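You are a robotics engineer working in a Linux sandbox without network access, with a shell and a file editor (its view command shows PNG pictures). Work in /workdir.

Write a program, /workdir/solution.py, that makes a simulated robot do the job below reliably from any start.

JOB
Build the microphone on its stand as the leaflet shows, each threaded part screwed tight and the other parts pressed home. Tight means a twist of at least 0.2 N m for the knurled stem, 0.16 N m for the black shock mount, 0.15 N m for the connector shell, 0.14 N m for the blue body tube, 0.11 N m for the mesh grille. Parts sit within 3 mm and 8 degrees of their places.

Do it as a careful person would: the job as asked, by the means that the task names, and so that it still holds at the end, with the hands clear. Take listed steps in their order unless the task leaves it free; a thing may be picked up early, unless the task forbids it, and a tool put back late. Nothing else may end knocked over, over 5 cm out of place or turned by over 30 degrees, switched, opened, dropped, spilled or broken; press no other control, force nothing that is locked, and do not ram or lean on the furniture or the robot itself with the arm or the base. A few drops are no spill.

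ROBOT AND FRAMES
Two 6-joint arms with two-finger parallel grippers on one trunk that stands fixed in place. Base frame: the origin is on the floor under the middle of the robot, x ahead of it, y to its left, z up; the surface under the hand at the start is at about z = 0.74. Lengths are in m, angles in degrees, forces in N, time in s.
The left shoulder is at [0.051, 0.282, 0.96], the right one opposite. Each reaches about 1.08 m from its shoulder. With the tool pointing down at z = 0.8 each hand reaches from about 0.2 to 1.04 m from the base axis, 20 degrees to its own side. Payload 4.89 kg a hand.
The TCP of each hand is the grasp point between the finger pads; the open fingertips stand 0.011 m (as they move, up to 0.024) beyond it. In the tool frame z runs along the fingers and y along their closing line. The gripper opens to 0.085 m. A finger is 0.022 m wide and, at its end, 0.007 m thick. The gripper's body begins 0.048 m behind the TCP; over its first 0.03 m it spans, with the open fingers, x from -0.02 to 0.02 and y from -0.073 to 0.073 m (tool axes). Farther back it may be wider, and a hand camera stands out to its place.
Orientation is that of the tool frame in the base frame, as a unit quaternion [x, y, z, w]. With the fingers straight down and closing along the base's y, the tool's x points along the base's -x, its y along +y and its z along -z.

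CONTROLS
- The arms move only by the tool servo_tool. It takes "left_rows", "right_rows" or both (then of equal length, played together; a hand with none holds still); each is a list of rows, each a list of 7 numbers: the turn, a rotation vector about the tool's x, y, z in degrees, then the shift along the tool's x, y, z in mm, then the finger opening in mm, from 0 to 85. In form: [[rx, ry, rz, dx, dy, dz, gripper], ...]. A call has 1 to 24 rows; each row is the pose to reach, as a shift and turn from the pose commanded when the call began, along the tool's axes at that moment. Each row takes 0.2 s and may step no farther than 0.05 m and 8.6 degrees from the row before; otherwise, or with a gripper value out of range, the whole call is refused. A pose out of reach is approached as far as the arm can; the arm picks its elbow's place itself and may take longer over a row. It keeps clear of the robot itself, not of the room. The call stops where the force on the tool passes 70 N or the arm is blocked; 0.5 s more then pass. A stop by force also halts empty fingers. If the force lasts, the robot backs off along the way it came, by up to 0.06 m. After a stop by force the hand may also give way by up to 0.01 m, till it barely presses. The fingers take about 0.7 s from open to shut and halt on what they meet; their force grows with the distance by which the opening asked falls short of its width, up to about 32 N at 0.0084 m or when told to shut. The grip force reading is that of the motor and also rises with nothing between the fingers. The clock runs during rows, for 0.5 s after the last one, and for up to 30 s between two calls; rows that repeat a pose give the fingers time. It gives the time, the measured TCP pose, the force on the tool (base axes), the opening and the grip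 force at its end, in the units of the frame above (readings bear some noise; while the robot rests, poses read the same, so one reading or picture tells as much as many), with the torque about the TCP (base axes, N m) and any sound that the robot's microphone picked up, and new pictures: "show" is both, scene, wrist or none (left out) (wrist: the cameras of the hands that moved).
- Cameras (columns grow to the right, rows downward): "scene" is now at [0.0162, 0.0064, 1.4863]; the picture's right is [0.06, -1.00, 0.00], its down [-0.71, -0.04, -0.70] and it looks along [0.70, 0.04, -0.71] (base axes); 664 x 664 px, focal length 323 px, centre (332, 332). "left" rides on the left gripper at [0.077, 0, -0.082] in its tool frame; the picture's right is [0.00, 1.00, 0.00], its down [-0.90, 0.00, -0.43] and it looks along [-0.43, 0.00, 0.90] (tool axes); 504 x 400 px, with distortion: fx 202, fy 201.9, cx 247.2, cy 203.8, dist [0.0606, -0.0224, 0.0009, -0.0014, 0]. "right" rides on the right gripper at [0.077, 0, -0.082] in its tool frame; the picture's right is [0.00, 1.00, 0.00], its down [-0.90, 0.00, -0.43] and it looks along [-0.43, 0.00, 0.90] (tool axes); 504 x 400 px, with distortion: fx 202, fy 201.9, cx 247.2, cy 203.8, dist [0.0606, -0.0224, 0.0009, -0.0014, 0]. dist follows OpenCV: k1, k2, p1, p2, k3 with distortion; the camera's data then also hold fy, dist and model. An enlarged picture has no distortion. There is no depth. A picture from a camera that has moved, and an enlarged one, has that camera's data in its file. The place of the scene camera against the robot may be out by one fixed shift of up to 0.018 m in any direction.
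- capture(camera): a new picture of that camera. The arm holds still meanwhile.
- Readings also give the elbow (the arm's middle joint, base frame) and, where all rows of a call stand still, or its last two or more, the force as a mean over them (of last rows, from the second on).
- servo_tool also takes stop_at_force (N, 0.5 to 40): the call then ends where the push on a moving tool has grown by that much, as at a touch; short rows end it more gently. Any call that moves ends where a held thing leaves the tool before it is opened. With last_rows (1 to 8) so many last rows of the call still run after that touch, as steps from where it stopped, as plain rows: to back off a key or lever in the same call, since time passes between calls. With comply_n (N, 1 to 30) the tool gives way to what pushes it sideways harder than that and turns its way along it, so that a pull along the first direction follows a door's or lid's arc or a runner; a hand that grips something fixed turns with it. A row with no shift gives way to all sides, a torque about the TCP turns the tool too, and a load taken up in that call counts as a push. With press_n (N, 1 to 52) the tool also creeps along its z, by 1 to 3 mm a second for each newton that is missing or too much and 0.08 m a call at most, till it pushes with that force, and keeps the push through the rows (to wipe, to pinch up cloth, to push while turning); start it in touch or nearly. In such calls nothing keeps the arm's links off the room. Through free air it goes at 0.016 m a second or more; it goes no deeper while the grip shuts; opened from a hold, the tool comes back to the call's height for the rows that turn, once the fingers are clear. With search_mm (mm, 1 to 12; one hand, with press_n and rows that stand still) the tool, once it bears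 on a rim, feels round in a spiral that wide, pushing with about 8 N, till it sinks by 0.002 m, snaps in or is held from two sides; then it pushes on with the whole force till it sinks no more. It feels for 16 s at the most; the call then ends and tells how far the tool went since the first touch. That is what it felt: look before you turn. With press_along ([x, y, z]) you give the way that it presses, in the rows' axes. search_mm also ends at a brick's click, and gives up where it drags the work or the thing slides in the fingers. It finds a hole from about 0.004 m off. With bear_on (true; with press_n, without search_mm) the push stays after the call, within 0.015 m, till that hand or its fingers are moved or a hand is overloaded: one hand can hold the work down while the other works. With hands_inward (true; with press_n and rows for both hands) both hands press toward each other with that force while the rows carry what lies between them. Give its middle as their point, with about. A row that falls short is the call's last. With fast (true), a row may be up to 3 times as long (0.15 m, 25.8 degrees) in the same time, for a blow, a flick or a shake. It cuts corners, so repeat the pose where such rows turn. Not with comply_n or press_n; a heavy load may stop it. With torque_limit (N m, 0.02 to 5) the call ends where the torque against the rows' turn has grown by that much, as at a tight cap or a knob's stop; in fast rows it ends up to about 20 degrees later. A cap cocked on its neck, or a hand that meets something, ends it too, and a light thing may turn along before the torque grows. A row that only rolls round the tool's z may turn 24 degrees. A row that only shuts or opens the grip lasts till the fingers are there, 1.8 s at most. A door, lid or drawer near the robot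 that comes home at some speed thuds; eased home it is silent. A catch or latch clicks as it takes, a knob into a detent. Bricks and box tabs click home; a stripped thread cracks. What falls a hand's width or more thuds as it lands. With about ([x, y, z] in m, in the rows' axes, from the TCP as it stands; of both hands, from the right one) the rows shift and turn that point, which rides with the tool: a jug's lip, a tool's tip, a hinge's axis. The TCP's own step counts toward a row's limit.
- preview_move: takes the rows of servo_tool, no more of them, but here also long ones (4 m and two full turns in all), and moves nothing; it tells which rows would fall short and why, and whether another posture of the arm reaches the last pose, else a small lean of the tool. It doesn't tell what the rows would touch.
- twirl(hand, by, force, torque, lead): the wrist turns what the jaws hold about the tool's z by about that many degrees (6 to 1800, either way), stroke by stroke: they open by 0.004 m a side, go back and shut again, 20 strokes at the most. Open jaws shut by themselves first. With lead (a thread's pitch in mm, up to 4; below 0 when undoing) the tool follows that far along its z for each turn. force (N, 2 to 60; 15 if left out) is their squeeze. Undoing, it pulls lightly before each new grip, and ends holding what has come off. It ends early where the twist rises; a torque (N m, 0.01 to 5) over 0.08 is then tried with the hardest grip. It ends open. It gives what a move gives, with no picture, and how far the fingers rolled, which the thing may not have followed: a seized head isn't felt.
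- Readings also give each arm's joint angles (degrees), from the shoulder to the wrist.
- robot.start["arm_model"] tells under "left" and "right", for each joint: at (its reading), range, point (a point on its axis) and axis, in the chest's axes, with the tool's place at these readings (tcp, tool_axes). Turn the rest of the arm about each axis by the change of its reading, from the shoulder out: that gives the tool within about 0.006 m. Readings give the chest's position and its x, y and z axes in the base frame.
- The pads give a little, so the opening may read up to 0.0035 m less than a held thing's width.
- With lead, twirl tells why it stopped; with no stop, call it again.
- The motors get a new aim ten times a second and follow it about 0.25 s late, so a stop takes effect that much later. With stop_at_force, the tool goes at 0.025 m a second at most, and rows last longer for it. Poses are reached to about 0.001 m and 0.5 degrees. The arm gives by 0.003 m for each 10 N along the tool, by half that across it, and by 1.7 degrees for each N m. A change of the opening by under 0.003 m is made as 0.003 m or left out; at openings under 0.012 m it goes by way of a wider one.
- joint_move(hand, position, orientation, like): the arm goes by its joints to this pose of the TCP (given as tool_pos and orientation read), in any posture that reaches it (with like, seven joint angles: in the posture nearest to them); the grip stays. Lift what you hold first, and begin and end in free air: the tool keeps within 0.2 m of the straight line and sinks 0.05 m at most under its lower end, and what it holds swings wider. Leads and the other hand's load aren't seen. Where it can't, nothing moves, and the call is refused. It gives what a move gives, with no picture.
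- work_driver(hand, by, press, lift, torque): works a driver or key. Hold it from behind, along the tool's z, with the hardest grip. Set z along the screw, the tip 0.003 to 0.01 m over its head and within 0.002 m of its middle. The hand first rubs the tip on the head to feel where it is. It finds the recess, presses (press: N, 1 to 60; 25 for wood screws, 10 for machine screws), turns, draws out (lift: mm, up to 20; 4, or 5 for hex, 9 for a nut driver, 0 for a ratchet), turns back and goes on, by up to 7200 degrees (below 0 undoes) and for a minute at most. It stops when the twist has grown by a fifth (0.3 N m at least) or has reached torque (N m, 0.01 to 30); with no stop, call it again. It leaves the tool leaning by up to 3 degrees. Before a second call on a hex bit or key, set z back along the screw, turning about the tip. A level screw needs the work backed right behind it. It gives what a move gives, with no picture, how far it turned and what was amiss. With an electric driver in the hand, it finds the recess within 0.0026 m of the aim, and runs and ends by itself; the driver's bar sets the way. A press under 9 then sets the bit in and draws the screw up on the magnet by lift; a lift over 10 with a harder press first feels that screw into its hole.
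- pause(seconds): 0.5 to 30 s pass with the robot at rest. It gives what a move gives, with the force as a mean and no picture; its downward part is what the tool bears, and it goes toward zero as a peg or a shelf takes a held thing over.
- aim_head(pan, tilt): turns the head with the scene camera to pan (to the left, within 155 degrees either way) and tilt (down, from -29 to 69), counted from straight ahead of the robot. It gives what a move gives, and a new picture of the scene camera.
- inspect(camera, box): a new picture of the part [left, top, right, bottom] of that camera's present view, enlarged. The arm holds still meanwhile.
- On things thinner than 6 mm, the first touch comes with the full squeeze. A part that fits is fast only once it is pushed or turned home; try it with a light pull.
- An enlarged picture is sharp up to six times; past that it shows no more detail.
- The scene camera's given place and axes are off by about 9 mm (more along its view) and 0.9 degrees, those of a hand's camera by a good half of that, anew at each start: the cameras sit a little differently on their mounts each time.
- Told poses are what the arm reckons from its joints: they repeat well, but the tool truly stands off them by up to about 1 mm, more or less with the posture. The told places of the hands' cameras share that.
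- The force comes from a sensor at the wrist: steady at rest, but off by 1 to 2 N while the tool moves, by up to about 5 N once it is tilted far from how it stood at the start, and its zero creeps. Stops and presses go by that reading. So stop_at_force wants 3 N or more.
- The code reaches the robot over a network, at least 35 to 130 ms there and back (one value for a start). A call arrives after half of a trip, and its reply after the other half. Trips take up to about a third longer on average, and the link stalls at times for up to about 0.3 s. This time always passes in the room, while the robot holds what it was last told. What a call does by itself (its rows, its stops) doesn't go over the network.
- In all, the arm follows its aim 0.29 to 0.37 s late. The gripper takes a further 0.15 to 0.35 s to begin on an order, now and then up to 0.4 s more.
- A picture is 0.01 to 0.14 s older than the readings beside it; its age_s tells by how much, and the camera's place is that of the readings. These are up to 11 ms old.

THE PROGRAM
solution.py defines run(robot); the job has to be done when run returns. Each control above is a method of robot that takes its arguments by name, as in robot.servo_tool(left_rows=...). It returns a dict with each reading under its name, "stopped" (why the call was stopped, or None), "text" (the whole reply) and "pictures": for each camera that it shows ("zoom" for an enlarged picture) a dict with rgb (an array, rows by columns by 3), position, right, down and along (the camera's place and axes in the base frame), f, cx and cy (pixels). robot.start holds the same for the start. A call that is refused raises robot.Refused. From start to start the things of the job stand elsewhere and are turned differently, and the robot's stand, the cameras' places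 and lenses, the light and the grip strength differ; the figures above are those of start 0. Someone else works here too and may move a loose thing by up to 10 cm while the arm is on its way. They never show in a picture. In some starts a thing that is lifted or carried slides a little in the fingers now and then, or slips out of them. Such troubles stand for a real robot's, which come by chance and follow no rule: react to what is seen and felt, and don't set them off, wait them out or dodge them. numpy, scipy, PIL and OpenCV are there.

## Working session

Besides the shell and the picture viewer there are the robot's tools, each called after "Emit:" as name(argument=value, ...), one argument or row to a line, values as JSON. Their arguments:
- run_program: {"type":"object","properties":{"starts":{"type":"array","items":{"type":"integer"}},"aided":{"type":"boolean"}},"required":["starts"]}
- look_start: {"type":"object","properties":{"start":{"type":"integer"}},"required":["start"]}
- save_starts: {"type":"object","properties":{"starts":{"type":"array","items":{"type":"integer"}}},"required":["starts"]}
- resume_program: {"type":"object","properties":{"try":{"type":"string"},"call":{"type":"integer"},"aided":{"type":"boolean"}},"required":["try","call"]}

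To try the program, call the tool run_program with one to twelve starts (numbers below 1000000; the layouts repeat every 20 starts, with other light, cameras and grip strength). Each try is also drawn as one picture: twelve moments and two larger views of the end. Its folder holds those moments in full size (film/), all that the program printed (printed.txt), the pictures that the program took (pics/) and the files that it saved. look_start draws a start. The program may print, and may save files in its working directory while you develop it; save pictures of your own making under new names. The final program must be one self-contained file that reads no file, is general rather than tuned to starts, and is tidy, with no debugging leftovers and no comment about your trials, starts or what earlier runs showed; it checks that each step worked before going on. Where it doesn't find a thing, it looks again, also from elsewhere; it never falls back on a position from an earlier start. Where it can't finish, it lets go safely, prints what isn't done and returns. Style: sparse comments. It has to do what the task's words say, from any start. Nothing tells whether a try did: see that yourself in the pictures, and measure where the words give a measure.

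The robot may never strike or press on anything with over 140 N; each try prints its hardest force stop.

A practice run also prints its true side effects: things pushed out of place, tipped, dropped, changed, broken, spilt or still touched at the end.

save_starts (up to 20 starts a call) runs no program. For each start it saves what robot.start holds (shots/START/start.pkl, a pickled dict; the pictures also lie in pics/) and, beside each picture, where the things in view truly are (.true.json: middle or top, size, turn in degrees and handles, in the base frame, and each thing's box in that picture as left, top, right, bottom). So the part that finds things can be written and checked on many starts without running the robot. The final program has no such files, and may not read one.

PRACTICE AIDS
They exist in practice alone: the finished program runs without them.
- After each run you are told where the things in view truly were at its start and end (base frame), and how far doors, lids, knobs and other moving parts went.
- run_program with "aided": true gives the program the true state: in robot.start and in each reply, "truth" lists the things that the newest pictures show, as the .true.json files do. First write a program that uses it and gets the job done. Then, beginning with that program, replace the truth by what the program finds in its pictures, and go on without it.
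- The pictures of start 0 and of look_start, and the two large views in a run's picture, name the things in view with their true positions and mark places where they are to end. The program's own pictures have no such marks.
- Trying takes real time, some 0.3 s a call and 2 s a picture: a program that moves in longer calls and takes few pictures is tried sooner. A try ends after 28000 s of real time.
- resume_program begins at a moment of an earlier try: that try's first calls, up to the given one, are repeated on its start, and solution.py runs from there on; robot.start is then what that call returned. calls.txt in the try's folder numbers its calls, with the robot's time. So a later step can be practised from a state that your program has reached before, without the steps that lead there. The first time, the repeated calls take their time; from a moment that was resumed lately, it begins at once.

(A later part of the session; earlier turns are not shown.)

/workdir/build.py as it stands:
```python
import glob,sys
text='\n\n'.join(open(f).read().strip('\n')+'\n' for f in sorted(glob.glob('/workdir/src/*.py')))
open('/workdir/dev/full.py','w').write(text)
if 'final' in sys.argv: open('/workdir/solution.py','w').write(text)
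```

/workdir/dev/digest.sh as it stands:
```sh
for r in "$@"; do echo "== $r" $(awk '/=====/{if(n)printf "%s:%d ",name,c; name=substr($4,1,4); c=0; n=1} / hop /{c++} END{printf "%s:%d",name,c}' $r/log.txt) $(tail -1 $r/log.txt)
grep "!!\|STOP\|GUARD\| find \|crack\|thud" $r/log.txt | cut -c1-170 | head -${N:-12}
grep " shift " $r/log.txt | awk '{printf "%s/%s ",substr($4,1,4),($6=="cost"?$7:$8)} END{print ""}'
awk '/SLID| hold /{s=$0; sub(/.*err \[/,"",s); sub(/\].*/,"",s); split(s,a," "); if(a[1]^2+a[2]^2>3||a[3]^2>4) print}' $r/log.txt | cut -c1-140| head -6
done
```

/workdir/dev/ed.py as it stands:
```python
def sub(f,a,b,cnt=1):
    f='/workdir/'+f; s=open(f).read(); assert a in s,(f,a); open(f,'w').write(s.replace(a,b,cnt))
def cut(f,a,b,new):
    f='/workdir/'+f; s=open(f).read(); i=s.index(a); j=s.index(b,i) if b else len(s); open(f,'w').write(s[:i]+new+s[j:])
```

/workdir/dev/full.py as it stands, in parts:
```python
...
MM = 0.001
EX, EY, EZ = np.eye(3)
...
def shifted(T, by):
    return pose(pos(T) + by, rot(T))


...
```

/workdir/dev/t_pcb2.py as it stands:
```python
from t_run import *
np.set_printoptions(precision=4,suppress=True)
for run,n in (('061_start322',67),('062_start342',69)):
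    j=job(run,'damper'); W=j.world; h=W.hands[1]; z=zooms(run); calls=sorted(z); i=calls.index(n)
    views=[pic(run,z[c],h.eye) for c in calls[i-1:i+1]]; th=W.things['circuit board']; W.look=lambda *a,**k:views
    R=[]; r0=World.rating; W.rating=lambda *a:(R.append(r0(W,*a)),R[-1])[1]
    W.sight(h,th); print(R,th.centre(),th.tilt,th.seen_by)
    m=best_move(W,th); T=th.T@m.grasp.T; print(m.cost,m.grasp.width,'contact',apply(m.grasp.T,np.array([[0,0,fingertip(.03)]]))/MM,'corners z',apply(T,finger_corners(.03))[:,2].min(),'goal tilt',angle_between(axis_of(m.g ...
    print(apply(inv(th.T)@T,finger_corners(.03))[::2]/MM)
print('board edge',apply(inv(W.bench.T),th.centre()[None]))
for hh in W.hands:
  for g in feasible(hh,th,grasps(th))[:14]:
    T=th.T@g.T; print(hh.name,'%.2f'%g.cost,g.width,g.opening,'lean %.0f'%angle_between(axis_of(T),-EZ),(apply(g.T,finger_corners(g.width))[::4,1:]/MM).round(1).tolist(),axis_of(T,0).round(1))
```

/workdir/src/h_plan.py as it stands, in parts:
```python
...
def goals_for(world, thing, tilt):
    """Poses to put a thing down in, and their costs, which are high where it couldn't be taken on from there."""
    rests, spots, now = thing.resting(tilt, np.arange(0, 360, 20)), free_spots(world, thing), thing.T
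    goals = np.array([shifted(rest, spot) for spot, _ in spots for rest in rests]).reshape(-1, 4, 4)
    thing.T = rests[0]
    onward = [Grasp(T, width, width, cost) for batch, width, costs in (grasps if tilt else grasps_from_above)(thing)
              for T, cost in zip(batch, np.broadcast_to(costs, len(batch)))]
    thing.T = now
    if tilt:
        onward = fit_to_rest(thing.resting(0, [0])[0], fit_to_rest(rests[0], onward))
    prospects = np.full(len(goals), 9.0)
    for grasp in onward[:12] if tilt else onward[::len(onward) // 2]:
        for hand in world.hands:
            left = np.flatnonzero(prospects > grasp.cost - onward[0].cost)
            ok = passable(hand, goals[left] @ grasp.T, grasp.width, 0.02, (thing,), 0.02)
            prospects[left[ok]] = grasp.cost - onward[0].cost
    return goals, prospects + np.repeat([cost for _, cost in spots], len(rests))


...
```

```bash
cd /workdir/dev; python - <<'EOF'
from ed import *
sub('src/h_plan.py','''    goals = np.array([shifted(rest, spot) for spot, _ in spots for rest in rests]).reshape(-1, 4, 4)
''','''    # A part that is laid down may be let go from just over the board, which allows a deeper grasp.
    drop = EZ * 3 * MM * bool(tilt)
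    goals = np.array([shifted(rest, spot + drop) for spot, _ in spots for rest in rests]).reshape(-1, 4, 4)
''')
EOF
cd ..; python build.py; cd dev; export OMP_NUM_THREADS=1; python t_pcb2.py | head -12; (timeout 500 python dry.py 2 22 42 1 8 > /tmp/r3.txt &  timeout 500 python dry.py 62 82 0 18 10 > /tmp/r4.txt; wait); cat /tmp/r3.txt /tmp/r4.txt
```

```text
[np.float64(0.44741971043447176), np.float64(0.5405072636034429), np.float64(0.44741971043447176), np.float64(0.5405072636034429)] [ 0.3316 -0.3566  0.75  ] 75.4460902898732 <full.Hand object at 0x7f5aea61c050>
5.197580486560576 0.03 contact [[ 0.     -2.6463 16.6517]] corners z 0.7444514262313797 goal tilt 92.0 lean 5.446101961013511
[[-15.      -6.4086  26.9884]
 [-22.5     -6.4086  26.9884]
 [-15.       1.1159   6.3151]
 [-22.5      1.1159   6.3151]]
[np.float64(0.48217653282041273), np.float64(0.8483251506578868), np.float64(0.48217653282041273), np.float64(0.8483251506578868)] [ 0.331  -0.3565  0.7491] 75.61132889687308 <full.Hand object at 0x7f5afe157820>
5.218099475897817 0.03 contact [[ 0.     -2.6463 16.6517]] corners z 0.7434082949557272 goal tilt 92.0 lean 5.619977475354668
[[-15.      -6.4086  26.9884]
 [-22.5     -6.4086  26.9884]
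 [-15.       1.1159   6.3151]
 [-22.5      1.1159   6.3151]]
2 tube~r(4.3 10>10 w47) circ~r(5.3 5>21 w30) stem^l(3.1 40>49 w26) circ^r(3.4 42>49 w30) tube^r(3.3 49>39 w47) caps~r(5.8 4>4 w32) caps^r(3.6 45>50 w32) gril~r(3.8 0>0 w50) gril^r(2.3 39>50 w50) 111s 5150 rows
22 tube~r(4.3 10>10 w47) circ^r(3.9 55>20 w30) stem^l(3.1 40>49 w26) tube^l(2.5 40>49 w47) caps~r(7.0 4>4 w42) caps^r(3.6 45>50 w32) gril~r(3.8 0>0 w50) gril^r(2.3 39>50 w50) 109s 5049 rows
42 circ~r(5.6 5>21 w30) tube~r(4.3 10>10 w47) stem^l(3.0 40>49 w26) circ^r(3.9 41>50 w30) tube^r(3.1 19>70 w47) caps~r(6.9 11>11 w42) caps^r(3.6 45>50 w32) gril~r(3.8 0>0 w50) gril^r(2.3 40>49 w50) 100s 5232 rows
1 stem^l(3.1 40>49 w26) circ~r(6.3 1>1 w30) circ^l(3.5 41>50 w30) tube^r(3.6 30>59 w47) caps^r(4.9 64>35 w32) gril^r(2.5 39>50 w50) 74s 4866 rows
8 stem^r(3.1 39>50 w26) circ~l(4.8 1>1 w30) circ^r(3.4 41>50 w30) tube~r(3.9 0>0 w47) tube^r(2.4 39>50 w47) deck~r(1.3 9>9 w22) caps~r(5.9 4>4 w32) caps^r(3.7 45>50 w32) gril~r(3.9 9>9 w50) gril^r(2.3 39>50 w50) 86s 5481 rows
62 circ~r(5.2 5>21 w30) tube~r(4.3 9>9 w47) stem^l(3.1 40>49 w26) circ^r(3.8 32>59 w30) tube^r(3.4 19>70 w47) caps^r(5.1 64>35 w32) gril~r(3.8 0>0 w50) gril^r(2.3 39>50 w50) 102s 5227 rows
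82 tube~r(4.3 10>10 w47) circ~r(5.4 5>21 w30) stem^l(3.0 40>49 w26) circ^r(3.4 41>50 w30) tube^l(2.5 40>49 w47) caps~r(5.8 4>4 w32) caps^r(3.6 45>50 w32) gril~r(3.8 0>0 w50) gril^r(2.3 40>49 w50) 117s 5304 rows
0 circ^l(2.9 41>50 w30) tube^l(3.5 39>50 w47) stem^l(3.1 40>49 w26) deck~r(1.2 10>10 w22) caps~r(5.9 5>5 w32) caps^l(3.5 45>49 w32) gril^r(3.5 30>59 w50) 90s 4909 rows
18 damp~r(1.8 0>0 w42) stem^l(3.1 40>49 w26) circ~r(6.3 1>1 w30) circ^r(3.3 42>50 w30) tube^r(3.7 19>70 w47) caps^r(4.5 44>52 w32) gril^r(3.8 51>40 w50) 61s 4948 rows
10 stem~r(4.0 0>0 w26) stem^r(2.5 39>50 w26) circ^r(4.1 42>49 w30) tube^r(2.5 40>49 w47) deck~r(1.3 9>9 w22) caps^r(4.7 54>43 w32) gril^r(3.0 29>59 w50) 68s 5034 rows
```

Emit:
run_program(
  starts=[362,382,345,349,365,343],
  aided=true,
)

```text
start 362: the program ran to its end; ended at 2411 s after 1110 calls; force stops 0; side effects: none; picture: runs/065_start362/film.png
truly, at the start (base frame, m): heavy round stand foot middle [0.486, 0.003, 0.772], turned 83.0 degrees; red rubber damper middle [0.62, 0.165, 0.757], turned -49.0 degrees; knurled stem middle [0.64, 0.092, 0.765], turned 95.0 degrees; black shock mount middle [0.498, 0.2, 0.767], turned 173.0 degrees; connector shell middle [0.677, 0.339, 0.774], turned 88.0 degrees; copper output transformer middle [0.655, 0.044, 0.764], turned 173.0 degrees; green circuit board middle [0.332, -0.357, 0.749], turned 91.0 degrees; blue body tube middle [0.421, -0.373, 0.776], turned 156.0 degrees; cream capsule deck middle [0.633, -0.185, 0.766], turned -54.0 degrees; gold microphone capsule middle [0.575, -0.356, 0.758], turned -1.0 degrees; mesh grille middle [0.64, -0.353, 0.777], turned 155.0 degrees; pop screen middle [0.428, -0.277, 0.878], turned -94.0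 degrees; microphone leaflet middle [0.799, -0.002, 0.885], turned -94.0 degrees; microphone work board middle [0.638, 0.009, 0.754], turned -94.0 degrees
truly, at the end (base frame, m): heavy round stand foot middle [0.486, 0.003, 0.772], turned 83.0 degrees; red rubber damper middle [0.486, 0.003, 0.777], turned -87.0 degrees; knurled stem middle [0.486, 0.003, 0.801], turned 64.0 degrees; black shock mount middle [0.486, 0.003, 0.826], turned 128.0 degrees; connector shell middle [0.486, 0.003, 0.847], turned 168.0 degrees; copper output transformer middle [0.486, 0.003, 0.873], turned 80.0 degrees; green circuit board middle [0.486, 0.003, 0.902], turned -98.0 degrees; blue body tube middle [0.486, 0.003, 0.897], turned -83.0 degrees; cream capsule deck middle [0.486, 0.003, 0.949], turned -46.0 degrees; mesh grille middle [0.486, 0.003, 0.969], turned -65.0 degrees; pop screen middle [0.547, -0.005, 0.898], turned -97.0 degrees
stem: the stem is not where it was
left: [] 1110 calls

start 382: the program ran to its end; ended at 2355 s after 1101 calls; force stops 0; side effects: none; picture: runs/065_start382/film.png
truly, at the start (base frame, m): heavy round stand foot middle [0.486, 0.003, 0.772], turned 83.0 degrees; red rubber damper middle [0.62, 0.165, 0.757], turned -49.0 degrees; knurled stem middle [0.64, 0.092, 0.765], turned 95.0 degrees; black shock mount middle [0.498, 0.2, 0.767], turned 173.0 degrees; connector shell middle [0.677, 0.339, 0.774], turned 88.0 degrees; copper output transformer middle [0.655, 0.044, 0.764], turned 173.0 degrees; green circuit board middle [0.332, -0.357, 0.749], turned 91.0 degrees; blue body tube middle [0.421, -0.373, 0.776], turned 156.0 degrees; cream capsule deck middle [0.633, -0.185, 0.766], turned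 -54.0 degrees; gold microphone capsule middle [0.575, -0.356, 0.758], turned -1.0 degrees; mesh grille middle [0.64, -0.353, 0.777], turned 155.0 degrees; pop screen middle [0.428, -0.277, 0.878], turned -94.0 degrees; microphone work board middle [0.638, 0.009, 0.754], turned -94.0 degrees; microphone leaflet middle [0.799, -0.002, 0.885], turned -94.0 degrees
truly, at the end (base frame, m): heavy round stand foot middle [0.486, 0.003, 0.772], turned 83.0 degrees; red rubber damper middle [0.486, 0.003, 0.777], turned -56.0 degrees; knurled stem middle [0.486, 0.003, 0.801], turned 75.0 degrees; black shock mount middle [0.486, 0.003, 0.826], turned 159.0 degrees; connector shell middle [0.486, 0.003, 0.847], turned 154.0 degrees; copper output transformer middle [0.486, 0.003, 0.873], turned 82.0 degrees; green circuit board middle [0.486, 0.003, 0.902], turned -98.0 degrees; blue body tube middle [0.486, 0.003, 0.897], turned -173.0 degrees; cream capsule deck middle [0.486, 0.003, 0.949], turned -46.0 degrees; gold microphone capsule middle [0.486, 0.003, 0.976], turned 83.0 degrees; mesh grille middle [0.486, 0.003, 0.969], turned 73.0 degrees; pop screen middle [0.548, -0.005, 0.898], turned -97.0 degrees
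mount: the mount is not where it was
left: [] 1101 calls

start 345: the program ran to its end; ended at 2382 s after 1111 calls; force stops 0; side effects: none; picture: runs/065_start345/film.png
truly, at the start (base frame, m): heavy round stand foot middle [0.493, 0.03, 0.772], turned -92.0 degrees; red rubber damper middle [0.313, -0.053, 0.757], turned 176.0 degrees; knurled stem middle [0.498, 0.142, 0.765], turned -106.0 degrees; black shock mount middle [0.448, 0.38, 0.767], turned 16.0 degrees; connector shell middle [0.593, 0.261, 0.774], turned 148.0 degrees; copper output transformer middle [0.339, 0.042, 0.764], turned 67.0 degrees; green circuit board middle [0.48, -0.348, 0.757], turned -136.0 degrees; blue body tube middle [0.559, -0.282, 0.776], turned -13.0 degrees; cream capsule deck middle [0.321, -0.178, 0.766], turned -156.0 degrees; gold microphone capsule middle [0.487, -0.107, 0.758], turned 126.0 degrees; mesh grille middle [0.307, -0.258, 0.777], turned 117.0 degrees; pop screen middle [0.369, -0.267, 0.878], turned -92.0 degrees; microphone leaflet middle [0.729, 0.023, 0.885], turned -92.0 degrees; microphone work board middle [0.568, 0.028, 0.754], turned -92.0 degrees
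truly, at the end (base frame, m): heavy round stand foot middle [0.493, 0.03, 0.772], turned -92.0 degrees; red rubber damper middle [0.493, 0.031, 0.777], turned -170.0 degrees; knurled stem middle [0.493, 0.03, 0.801], turned 170.0 degrees; black shock mount middle [0.493, 0.03, 0.826], turned -35.0 degrees; connector shell middle [0.493, 0.03, 0.847], turned 143.0 degrees; blue body tube middle [0.493, 0.03, 0.897], turned -177.0 degrees; mesh grille middle [0.493, 0.03, 0.969], turned 2.0 degrees; pop screen middle [0.431, 0.032, 0.898], turned -92.0 degrees
mount: the mount slipped out of the fingers
left: [] 1111 calls

start 349: the program ran to its end; ended at 2383 s after 1071 calls; force stops 0; side effects: none; picture: runs/065_start349/film.png
truly, at the start (base frame, m): heavy round stand foot middle [0.623, 0.04, 0.772], turned -90.0 degrees; red rubber damper middle [0.661, 0.375, 0.757], turned 102.0 degrees; knurled stem middle [0.453, 0.341, 0.765], turned 165.0 degrees; black shock mount middle [0.505, 0.251, 0.767], turned -74.0 degrees; connector shell middle [0.457, 0.141, 0.774], turned -76.0 degrees; copper output transformer middle [0.756, 0.299, 0.764], turned -141.0 degrees; green circuit board middle [0.584, -0.333, 0.757], turned -25.0 degrees; blue body tube middle [0.711, -0.282, 0.776], turned 50.0 degrees; cream capsule deck middle [0.457, -0.274, 0.766], turned 87.0 degrees; gold microphone capsule middle [0.473, -0.334, 0.758], turned -173.0 degrees; mesh grille middle [0.57, -0.187, 0.777], turned 126.0 degrees; pop screen middle [0.508, -0.26, 0.878], turned -90.0 degrees; microphone work board middle [0.698, 0.04, 0.754], turned -90.0 degrees; microphone leaflet middle [0.86, 0.04, 0.885], turned -90.0 degrees
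truly, at the end (base frame, m): heavy round stand foot middle [0.623, 0.04, 0.772], turned -90.0 degrees; red rubber damper middle [0.623, 0.04, 0.777], turned 87.0 degrees; knurled stem middle [0.623, 0.04, 0.801], turned 98.0 degrees; black shock mount middle [0.623, 0.04, 0.826], turned -36.0 degrees; connector shell middle [0.623, 0.04, 0.847], turned -50.0 degrees; blue body tube middle [0.623, 0.04, 0.897], turned 29.0 degrees; mesh grille middle [0.623, 0.04, 0.969], turned -89.0 degrees; pop screen middle [0.561, 0.04, 0.898], turned -90.0 degrees
left: [] 1071 calls

start 365: the program ran to its end; ended at 2375 s after 1099 calls; force stops 0; side effects: none; picture: runs/065_start365/film.png
truly, at the start (base frame, m): heavy round stand foot middle [0.493, 0.03, 0.772], turned -92.0 degrees; red rubber damper middle [0.313, -0.053, 0.757], turned 176.0 degrees; knurled stem middle [0.498, 0.142, 0.765], turned -106.0 degrees; black shock mount middle [0.448, 0.38, 0.767], turned 16.0 degrees; connector shell middle [0.593, 0.261, 0.774], turned 148.0 degrees; copper output transformer middle [0.339, 0.042, 0.764], turned 67.0 degrees; green circuit board middle [0.48, -0.348, 0.757], turned -136.0 degrees; blue body tube middle [0.559, -0.282, 0.776], turned -13.0 degrees; cream capsule deck middle [0.321, -0.178, 0.766], turned -156.0 degrees; gold microphone capsule middle [0.487, -0.107, 0.758], turned 126.0 degrees; mesh grille middle [0.307, -0.258, 0.777], turned 117.0 degrees; pop screen middle [0.369, -0.267, 0.878], turned -92.0 degrees; microphone leaflet middle [0.729, 0.023, 0.885], turned -92.0 degrees; microphone work board middle [0.568, 0.028, 0.754], turned -92.0 degrees
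truly, at the end (base frame, m): heavy round stand foot middle [0.493, 0.03, 0.772], turned -92.0 degrees; red rubber damper middle [0.493, 0.03, 0.777], turned -171.0 degrees; knurled stem middle [0.493, 0.03, 0.801], turned 148.0 degrees; black shock mount middle [0.493, 0.03, 0.826], turned -68.0 degrees; connector shell middle [0.493, 0.03, 0.847], turned 144.0 degrees; blue body tube middle [0.493, 0.03, 0.897], turned 113.0 degrees; mesh grille middle [0.493, 0.03, 0.969], turned 33.0 degrees; pop screen middle [0.431, 0.032, 0.898], turned -91.0 degrees
stem: the stem is not where it was
left: [] 1099 calls

start 343: the program ran to its end; ended at 1944 s after 689 calls; force stops 0; side effects: studio mic circuit on the floor; picture: runs/065_start343/film.png
truly, at the start (base frame, m): heavy round stand foot middle [0.51, 0.07, 0.772], turned -9.0 degrees; red rubber damper middle [0.702, 0.1, 0.757], turned -114.0 degrees; knurled stem middle [0.484, 0.395, 0.765], turned -157.0 degrees; black shock mount middle [0.601, 0.417, 0.767], turned -14.0 degrees; connector shell middle [0.665, 0.251, 0.774], turned -80.0 degrees; copper output transformer middle [0.578, 0.214, 0.764], turned 18.0 degrees; green circuit board middle [0.428, -0.075, 0.75], turned 46.0 degrees; blue body tube middle [0.596, -0.235, 0.776], turned 116.0 degrees; cream capsule deck middle [0.642, -0.17, 0.766], turned 164.0 degrees; gold microphone capsule middle [0.455, -0.171, 0.758], turned -5.0 degrees; mesh grille middle [0.733, -0.29, 0.777], turned 180.0 degrees; pop screen middle [0.513, -0.252, 0.878], turned -90.0 degrees; microphone work board middle [0.702, 0.049, 0.754], turned -90.0 degrees; microphone leaflet middle [0.864, 0.05, 0.885], turned -90.0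 degrees
truly, at the end (base frame, m): heavy round stand foot middle [0.51, 0.07, 0.772], turned -9.0 degrees; red rubber damper middle [0.51, 0.07, 0.777], turned -137.0 degrees; knurled stem middle [0.51, 0.07, 0.801], turned -168.0 degrees; black shock mount middle [0.51, 0.07, 0.826], turned -28.0 degrees; connector shell middle [0.51, 0.07, 0.847], turned -1.0 degrees; copper output transformer middle [0.51, 0.07, 0.873], turned -9.0 degrees; green circuit board middle [0.338, -0.073, 0.015], turned 97.0 degrees; blue body tube middle [0.596, -0.235, 0.776], turned 116.0 degrees; cream capsule deck middle [0.642, -0.17, 0.766], turned 164.0 degrees; gold microphone capsule middle [0.455, -0.171, 0.758], turned -5.0 degrees; mesh grille middle [0.732, -0.29, 0.777], turned 180.0 degrees; pop screen middle [0.513, -0.252, 0.878], turned -90.0 degrees
mount: the mount is not where it was
circuit board: the circuit board is not where it was
circuit board: the circuit board is not where it was
circuit board: the circuit board is not where it was
circuit board: the circuit board is not where it was
left: ['circuit board', 'tube', 'deck', 'capsule', 'grille', 'pop screen'] 689 calls
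```

```bash
cd /workdir/runs; sh ../dev/digest.sh 065*; head -24 065_start343/log.txt | cut -c1-200; grep -n "circ" 065_start343/log.txt | cut -c1-170 | head -20; for r in 050_start3 057_start3; do grep "circ" $r/log.txt | head -6 | cut -c1-170; done
```

```text
== 065_start343 damp:1 stem:1 moun:1 shel:1 tran:1 circ:0 689 1944 end cpu 604 rss 593MB
  57   117   find circuit board 6 0.74 err [ 2.63 -1.04 -5.01] tilt 92/76 yaw 2.0 at [ 0.43 -0.08]
 264   579 !! in sight the mount is not where it was ['sight', 'lose']
 437  1018  . servo {'torque_limit': 0.16} ['heard: thud'] stopped in row 24  z110.6 F [2.0, 0.6, -0.9] tz -0.14 j6 -114.4 w46.8
 532  1182 !! in sight the circuit board is not where it was ['sight', 'lose']
 580  1409   find circuit board 1 0.83 err [ 174.25 -148.66  761.5 ] tilt 0/90 yaw -6.9 at [ 0.51 -0.22]
 587  1429 !! in sight the circuit board is not where it was ['sight', 'lose']
 624  1629   find circuit board 1 0.53 err [ 140.32 -113.02  761.5 ] tilt 0/90 yaw 21.3 at [ 0.48 -0.19]
 633  1663 !! in sight the circuit board is not where it was ['sight', 'lose']
 651  1730   find circuit board 1 0.34 err [ 394.71 -182.3   761.5 ] tilt 0/90 yaw 83.9 at [ 0.73 -0.26]
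 682  1923   find circuit board 1 0.65 err [ 173.5  -270.84  761.5 ] tilt 0/90 yaw -6.9 at [ 0.51 -0.34]
 689  1944 !! in sight the circuit board is not where it was ['sight', 'lose']
 689  1944 GUARD
stem/3.1 
== 065_start345 damp:1 stem:1 moun:1 shel:1 tran:2 circ:1 tube:1 deck:1 caps:1 gril:15 pop:1 1111 2382 end cpu 159 rss 589MB
  61   149   find circuit board 1 1.01 err [ 0.43  0.77 -0.01] tilt 92/92 yaw 0.6 at [ 0.48 -0.35]
 283   645  . STOP stopped in row 7 (left hand): the held thing left the tool; the commanded pose is now the measured one [-0.2, -0.2, -0.6]
 283   645 !! in fail the mount slipped out of the fingers ['fail']
gril/2.6 stem/3.1 circ/5.9 circ/4.0 tube/2.5 caps/4.9 caps/4.3 
  83   217   SLID 0.33/0.45 [-0.3   0.    3.59] 0.0 err [-2.18  0.13 -2.75] tilt 0/1
== 065_start349 damp:1 stem:1 moun:3 shel:1 tran:1 circ:1 tube:1 deck:1 caps:1 gril:1 pop:3 1071 2383 end cpu 140 rss 592MB
stem/3.9 circ/4.1 tube/2.9 deck/1.3 caps/5.9 caps/4.3 gril/2.6 
== 065_start362 damp:1 stem:1 moun:1 shel:1 tran:1 circ:1 tube:1 deck:1 caps:1 gril:2 pop:1 1110 2411 end cpu 177 rss 593MB
  59   124   find circuit board 6 0.53 err [-1.38 -1.81 -4.01] tilt 92/76 yaw -7.0 at [ 0.33 -0.36]
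  59   124   find grille 6 0.64 err [ 0.38 -0.96  0.25] tilt 90/91 at [ 0.64 -0.35]
  59   124   find grille 6 0.35 err [-12.07   5.49  10.75] tilt 0/91 at [ 0.63 -0.35]
  62   158   find capsule 1 1.40 err [ 1.09 -0.74  0.37] tilt 95/95 yaw -0.3 at [ 0.58 -0.36]
  62   158   find grille 1 1.08 err [ 0.41 -0.07  0.25] tilt 90/91 at [ 0.64 -0.35]
 178   407 !! in sight the stem is not where it was ['sight', 'lose']
circ/5.3 tube/2.8 stem/4.9 circ/7.9 caps/5.9 caps/4.1 gril/3.8 gril/2.3 
 689  1506   hold 0.73/0.74 err [ 1.74  0.46 -1.1 ] tilt 0/0
== 065_start365 damp:1 stem:1 moun:1 shel:1 tran:1 circ:2 tube:1 deck:1 caps:1 gril:2 pop:5 1099 2375 end cpu 143 rss 586MB
 148   328 !! in sight the stem is not where it was ['sight', 'lose']
gril/2.6 stem/3.1 circ/5.9 circ/4.0 tube/2.5 caps/4.7 caps/4.3 
== 065_start382 damp:1 stem:1 moun:1 shel:2 tran:1 circ:1 tube:1 deck:1 caps:1 gril:1 pop:2 1101 2355 end cpu 173 rss 598MB
  57   117   find circuit board 6 0.62 err [-0.46 -1.43 -4.01] tilt 92/76 yaw -6.4 at [ 0.33 -0.36]
  57   117   find grille 6 0.81 err [1.03 0.01 0.25] tilt 90/91 at [ 0.64 -0.35]
  57   117   find capsule 6 0.58 err [-139.41   74.31    8.71] tilt 75/95 yaw -33.4 at [ 0.44 -0.28]
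  60   151   find capsule 1 1.18 err [ 0.44 -0.01  0.37] tilt 95/95 yaw 0.1 at [ 0.58 -0.36]
 304   682 !! in sight the mount is not where it was ['sight', 'lose']
 312   687   find mount 6 0.88 err [0.99 0.95 0.2 ] tilt 0/0 at [0.46 0.14]
circ/5.3 tube/2.8 stem/3.1 circ/7.9 caps/5.8 caps/4.2 gril/3.8 gril/2.3 
  33    64 calibrated left [-4.72 -1.69  2.17] [ 0.26 -0.11  0.26] m[0.77 0.84 0.66 0.68 0.79 0.81] err [0.07 0.6 ] yaw -0.2 mat [113.46 138.8  164.1 ]
  57   117 calibrated right [ 3.76 -1.1   3.6 ] [-0.31 -0.39  0.27] m[0.84 0.76 0.7  0.61 0.75 0.88] err [-0.12  0.62] yaw -0.4 mat [112.74 134.91 158.34]
  57   117   find circuit board 6 0.74 err [ 2.63 -1.04 -5.01] tilt 92/76 yaw 2.0 at [ 0.43 -0.08]
  57   117 surveyed; missing []
  57   117 ===== damper cpu 41
  65   162 stack left m[0.64 0.6 ] err [-0.06  0.52] yaw -0.2
  72   174 sight left damper m[0.86 0.82] [1.7 1.6] err [-0.17  0.24 -0.4 ] tilt 0/0
  80   186 took damper w38.4 f 25.2 marks 534 err [-0.36  0.23  0.3 ] tilt 0/1
  84   194   hover m[0.78] [ 0.23 -0.12 -0.  ]
  86   195   hold 0.62/0.62 err [0.19 0.56 0.4 ] tilt 0/0
  94   208   hop [-0.35  0.05 -4.7 ]  [1.8 0.1 0. ]
  96   209   SLID 0.62/0.64 [ 0.   0.  -0.4] 0.0 err [0.59 0.56 0.3 ] tilt 0/0
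  99   218  . servo {'press_n': 14}   z44.9 F [-2.9, 1.7, 15.4] tz 0.03 j6 -33.5 w41.1
 110   237 upright damper m[0.76 0.78] err [0.13 0.29 0.53] tilt 0/0 over seat [ 0.29 -0.07]
 110   237 ===== stem cpu 46
 117   253 sight left stem m[0.65 0.71] [1.6  1.28] err [-0.44  0.25  0.  ] tilt 90/90
 117   253 shift stem left cost 3.1 lean 50->40 tilt 0 w26 to [0.48 0.39]
 125   271 took stem w25.5 f 32.5 marks 576 err [0.01 0.54 0.  ] tilt 90/90
 129   280   SLID 0.49/0.56 [ 0.03  0.   -0.4 ] 0.0 err [-0.62  0.24  0.16] tilt 0/0
 143   305 stack left m[0.68 0.68] err [0.08 0.4 ] yaw -0.3
 150   319 sight left stem m[0.6  0.61] [1.28 0.86] err [-0.17  0.05  0.  ] tilt 0/0
 158   330 took stem w25.5 f 32.7 marks 588 err [-0.22  0.13  0.  ] tilt 0/0
 162   337   hover m[0.75] [0.21 0.05 0.  ]
 164   338   SLID 0.57/0.58 [ 0.   0.  -0.4] 0.0 err [-0.61  0.14  0.4 ] tilt 0/0
3:  57   117   find circuit board 6 0.74 err [ 2.63 -1.04 -5.01] tilt 92/76 yaw 2.0 at [ 0.43 -0.08]
108: 523  1159 ===== circuit board cpu 82
109: 532  1182 !! in sight the circuit board is not where it was ['sight', 'lose']
110: 580  1409   find circuit board 1 0.83 err [ 174.25 -148.66  761.5 ] tilt 0/90 yaw -6.9 at [ 0.51 -0.22]
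111: 580  1409    circuit board err [ 174.25 -148.66  761.5 ] tilt 0/90 yaw -6.9
113: 587  1429 !! in sight the circuit board is not where it was ['sight', 'lose']
114: 624  1629   find circuit board 1 0.53 err [ 140.32 -113.02  761.5 ] tilt 0/90 yaw 21.3 at [ 0.48 -0.19]
115: 624  1629    circuit board err [ 140.32 -113.02  761.5 ] tilt 0/90 yaw 21.3
117: 633  1663 !! in sight the circuit board is not where it was ['sight', 'lose']
118: 651  1730   find circuit board 1 0.34 err [ 394.71 -182.3   761.5 ] tilt 0/90 yaw 83.9 at [ 0.73 -0.26]
119: 682  1923   find circuit board 1 0.65 err [ 173.5  -270.84  761.5 ] tilt 0/90 yaw -6.9 at [ 0.51 -0.34]
120: 682  1923    circuit board err [ 173.5  -270.84  761.5 ] tilt 0/90 yaw -6.9
122: 689  1944 !! in sight the circuit board is not where it was ['sight', 'lose']
  57   118   find circuit board 6 0.63 err [-3.49 -0.13  6.99] tilt 92/76 yaw 2.1
  67   173 sight right circuit board m[0.62 0.46] [0.29 0.75] err [-0.12 -0.51  1.26] tilt 76/76 yaw -3.2
  67   173 shift circuit board right cost 4.4 lean 16->60 tilt 0 w30 to [ 0.58 -0.07]
  73   186 !! in take the fingers did not get hold of the circuit board ['take', 'fail']
  94   272   find circuit board 1 0.52 err [ 81.4  -52.06 771.5 ] tilt 0/92 yaw 72.9
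  94   272    circuit board err [ 81.4  -52.06 771.5 ] tilt 0/92 yaw 72.9
  57   118   find circuit board 6 0.65 err [ 1.11  0.38 -5.01] tilt 92/76 yaw 3.0
  67   197 sight right circuit board m[0.48 0.55] [0.15 0.66] err [ 0.45 -0.29 -0.51] tilt 77/76 yaw 0.3
  67   197 shift circuit board right cost 6.0 lean 16->70 tilt 0 w30 to [ 0.48 -0.05]
  75   211 took circuit board w30.0 f 33.9 marks 927 err [ 0.2  -0.55 -0.41] tilt 77/77 yaw 2.4
 540  1261 ===== circuit board cpu 153
 563  1309 sight right circuit board m[0.59 0.44] [0.65 0.66] err [-0.2  -0.06  0.5 ] tilt 0/0 yaw 0.4
```

```bash
cd /workdir; wc -l src/*.py; ls runs | tail -12
```

```text
   123 src/a_geom.py
   122 src/b_arm.py
   124 src/c_shapes.py
    85 src/d_parts.py
   322 src/e_vision.py
   259 src/f_hand.py
   369 src/g_world.py
   187 src/h_plan.py
   449 src/i_job.py
  2040 total
062_start329
062_start330
062_start338
062_start342
063_start342
064_start342
065_start343
065_start345
065_start349
065_start362
065_start365
065_start382
```

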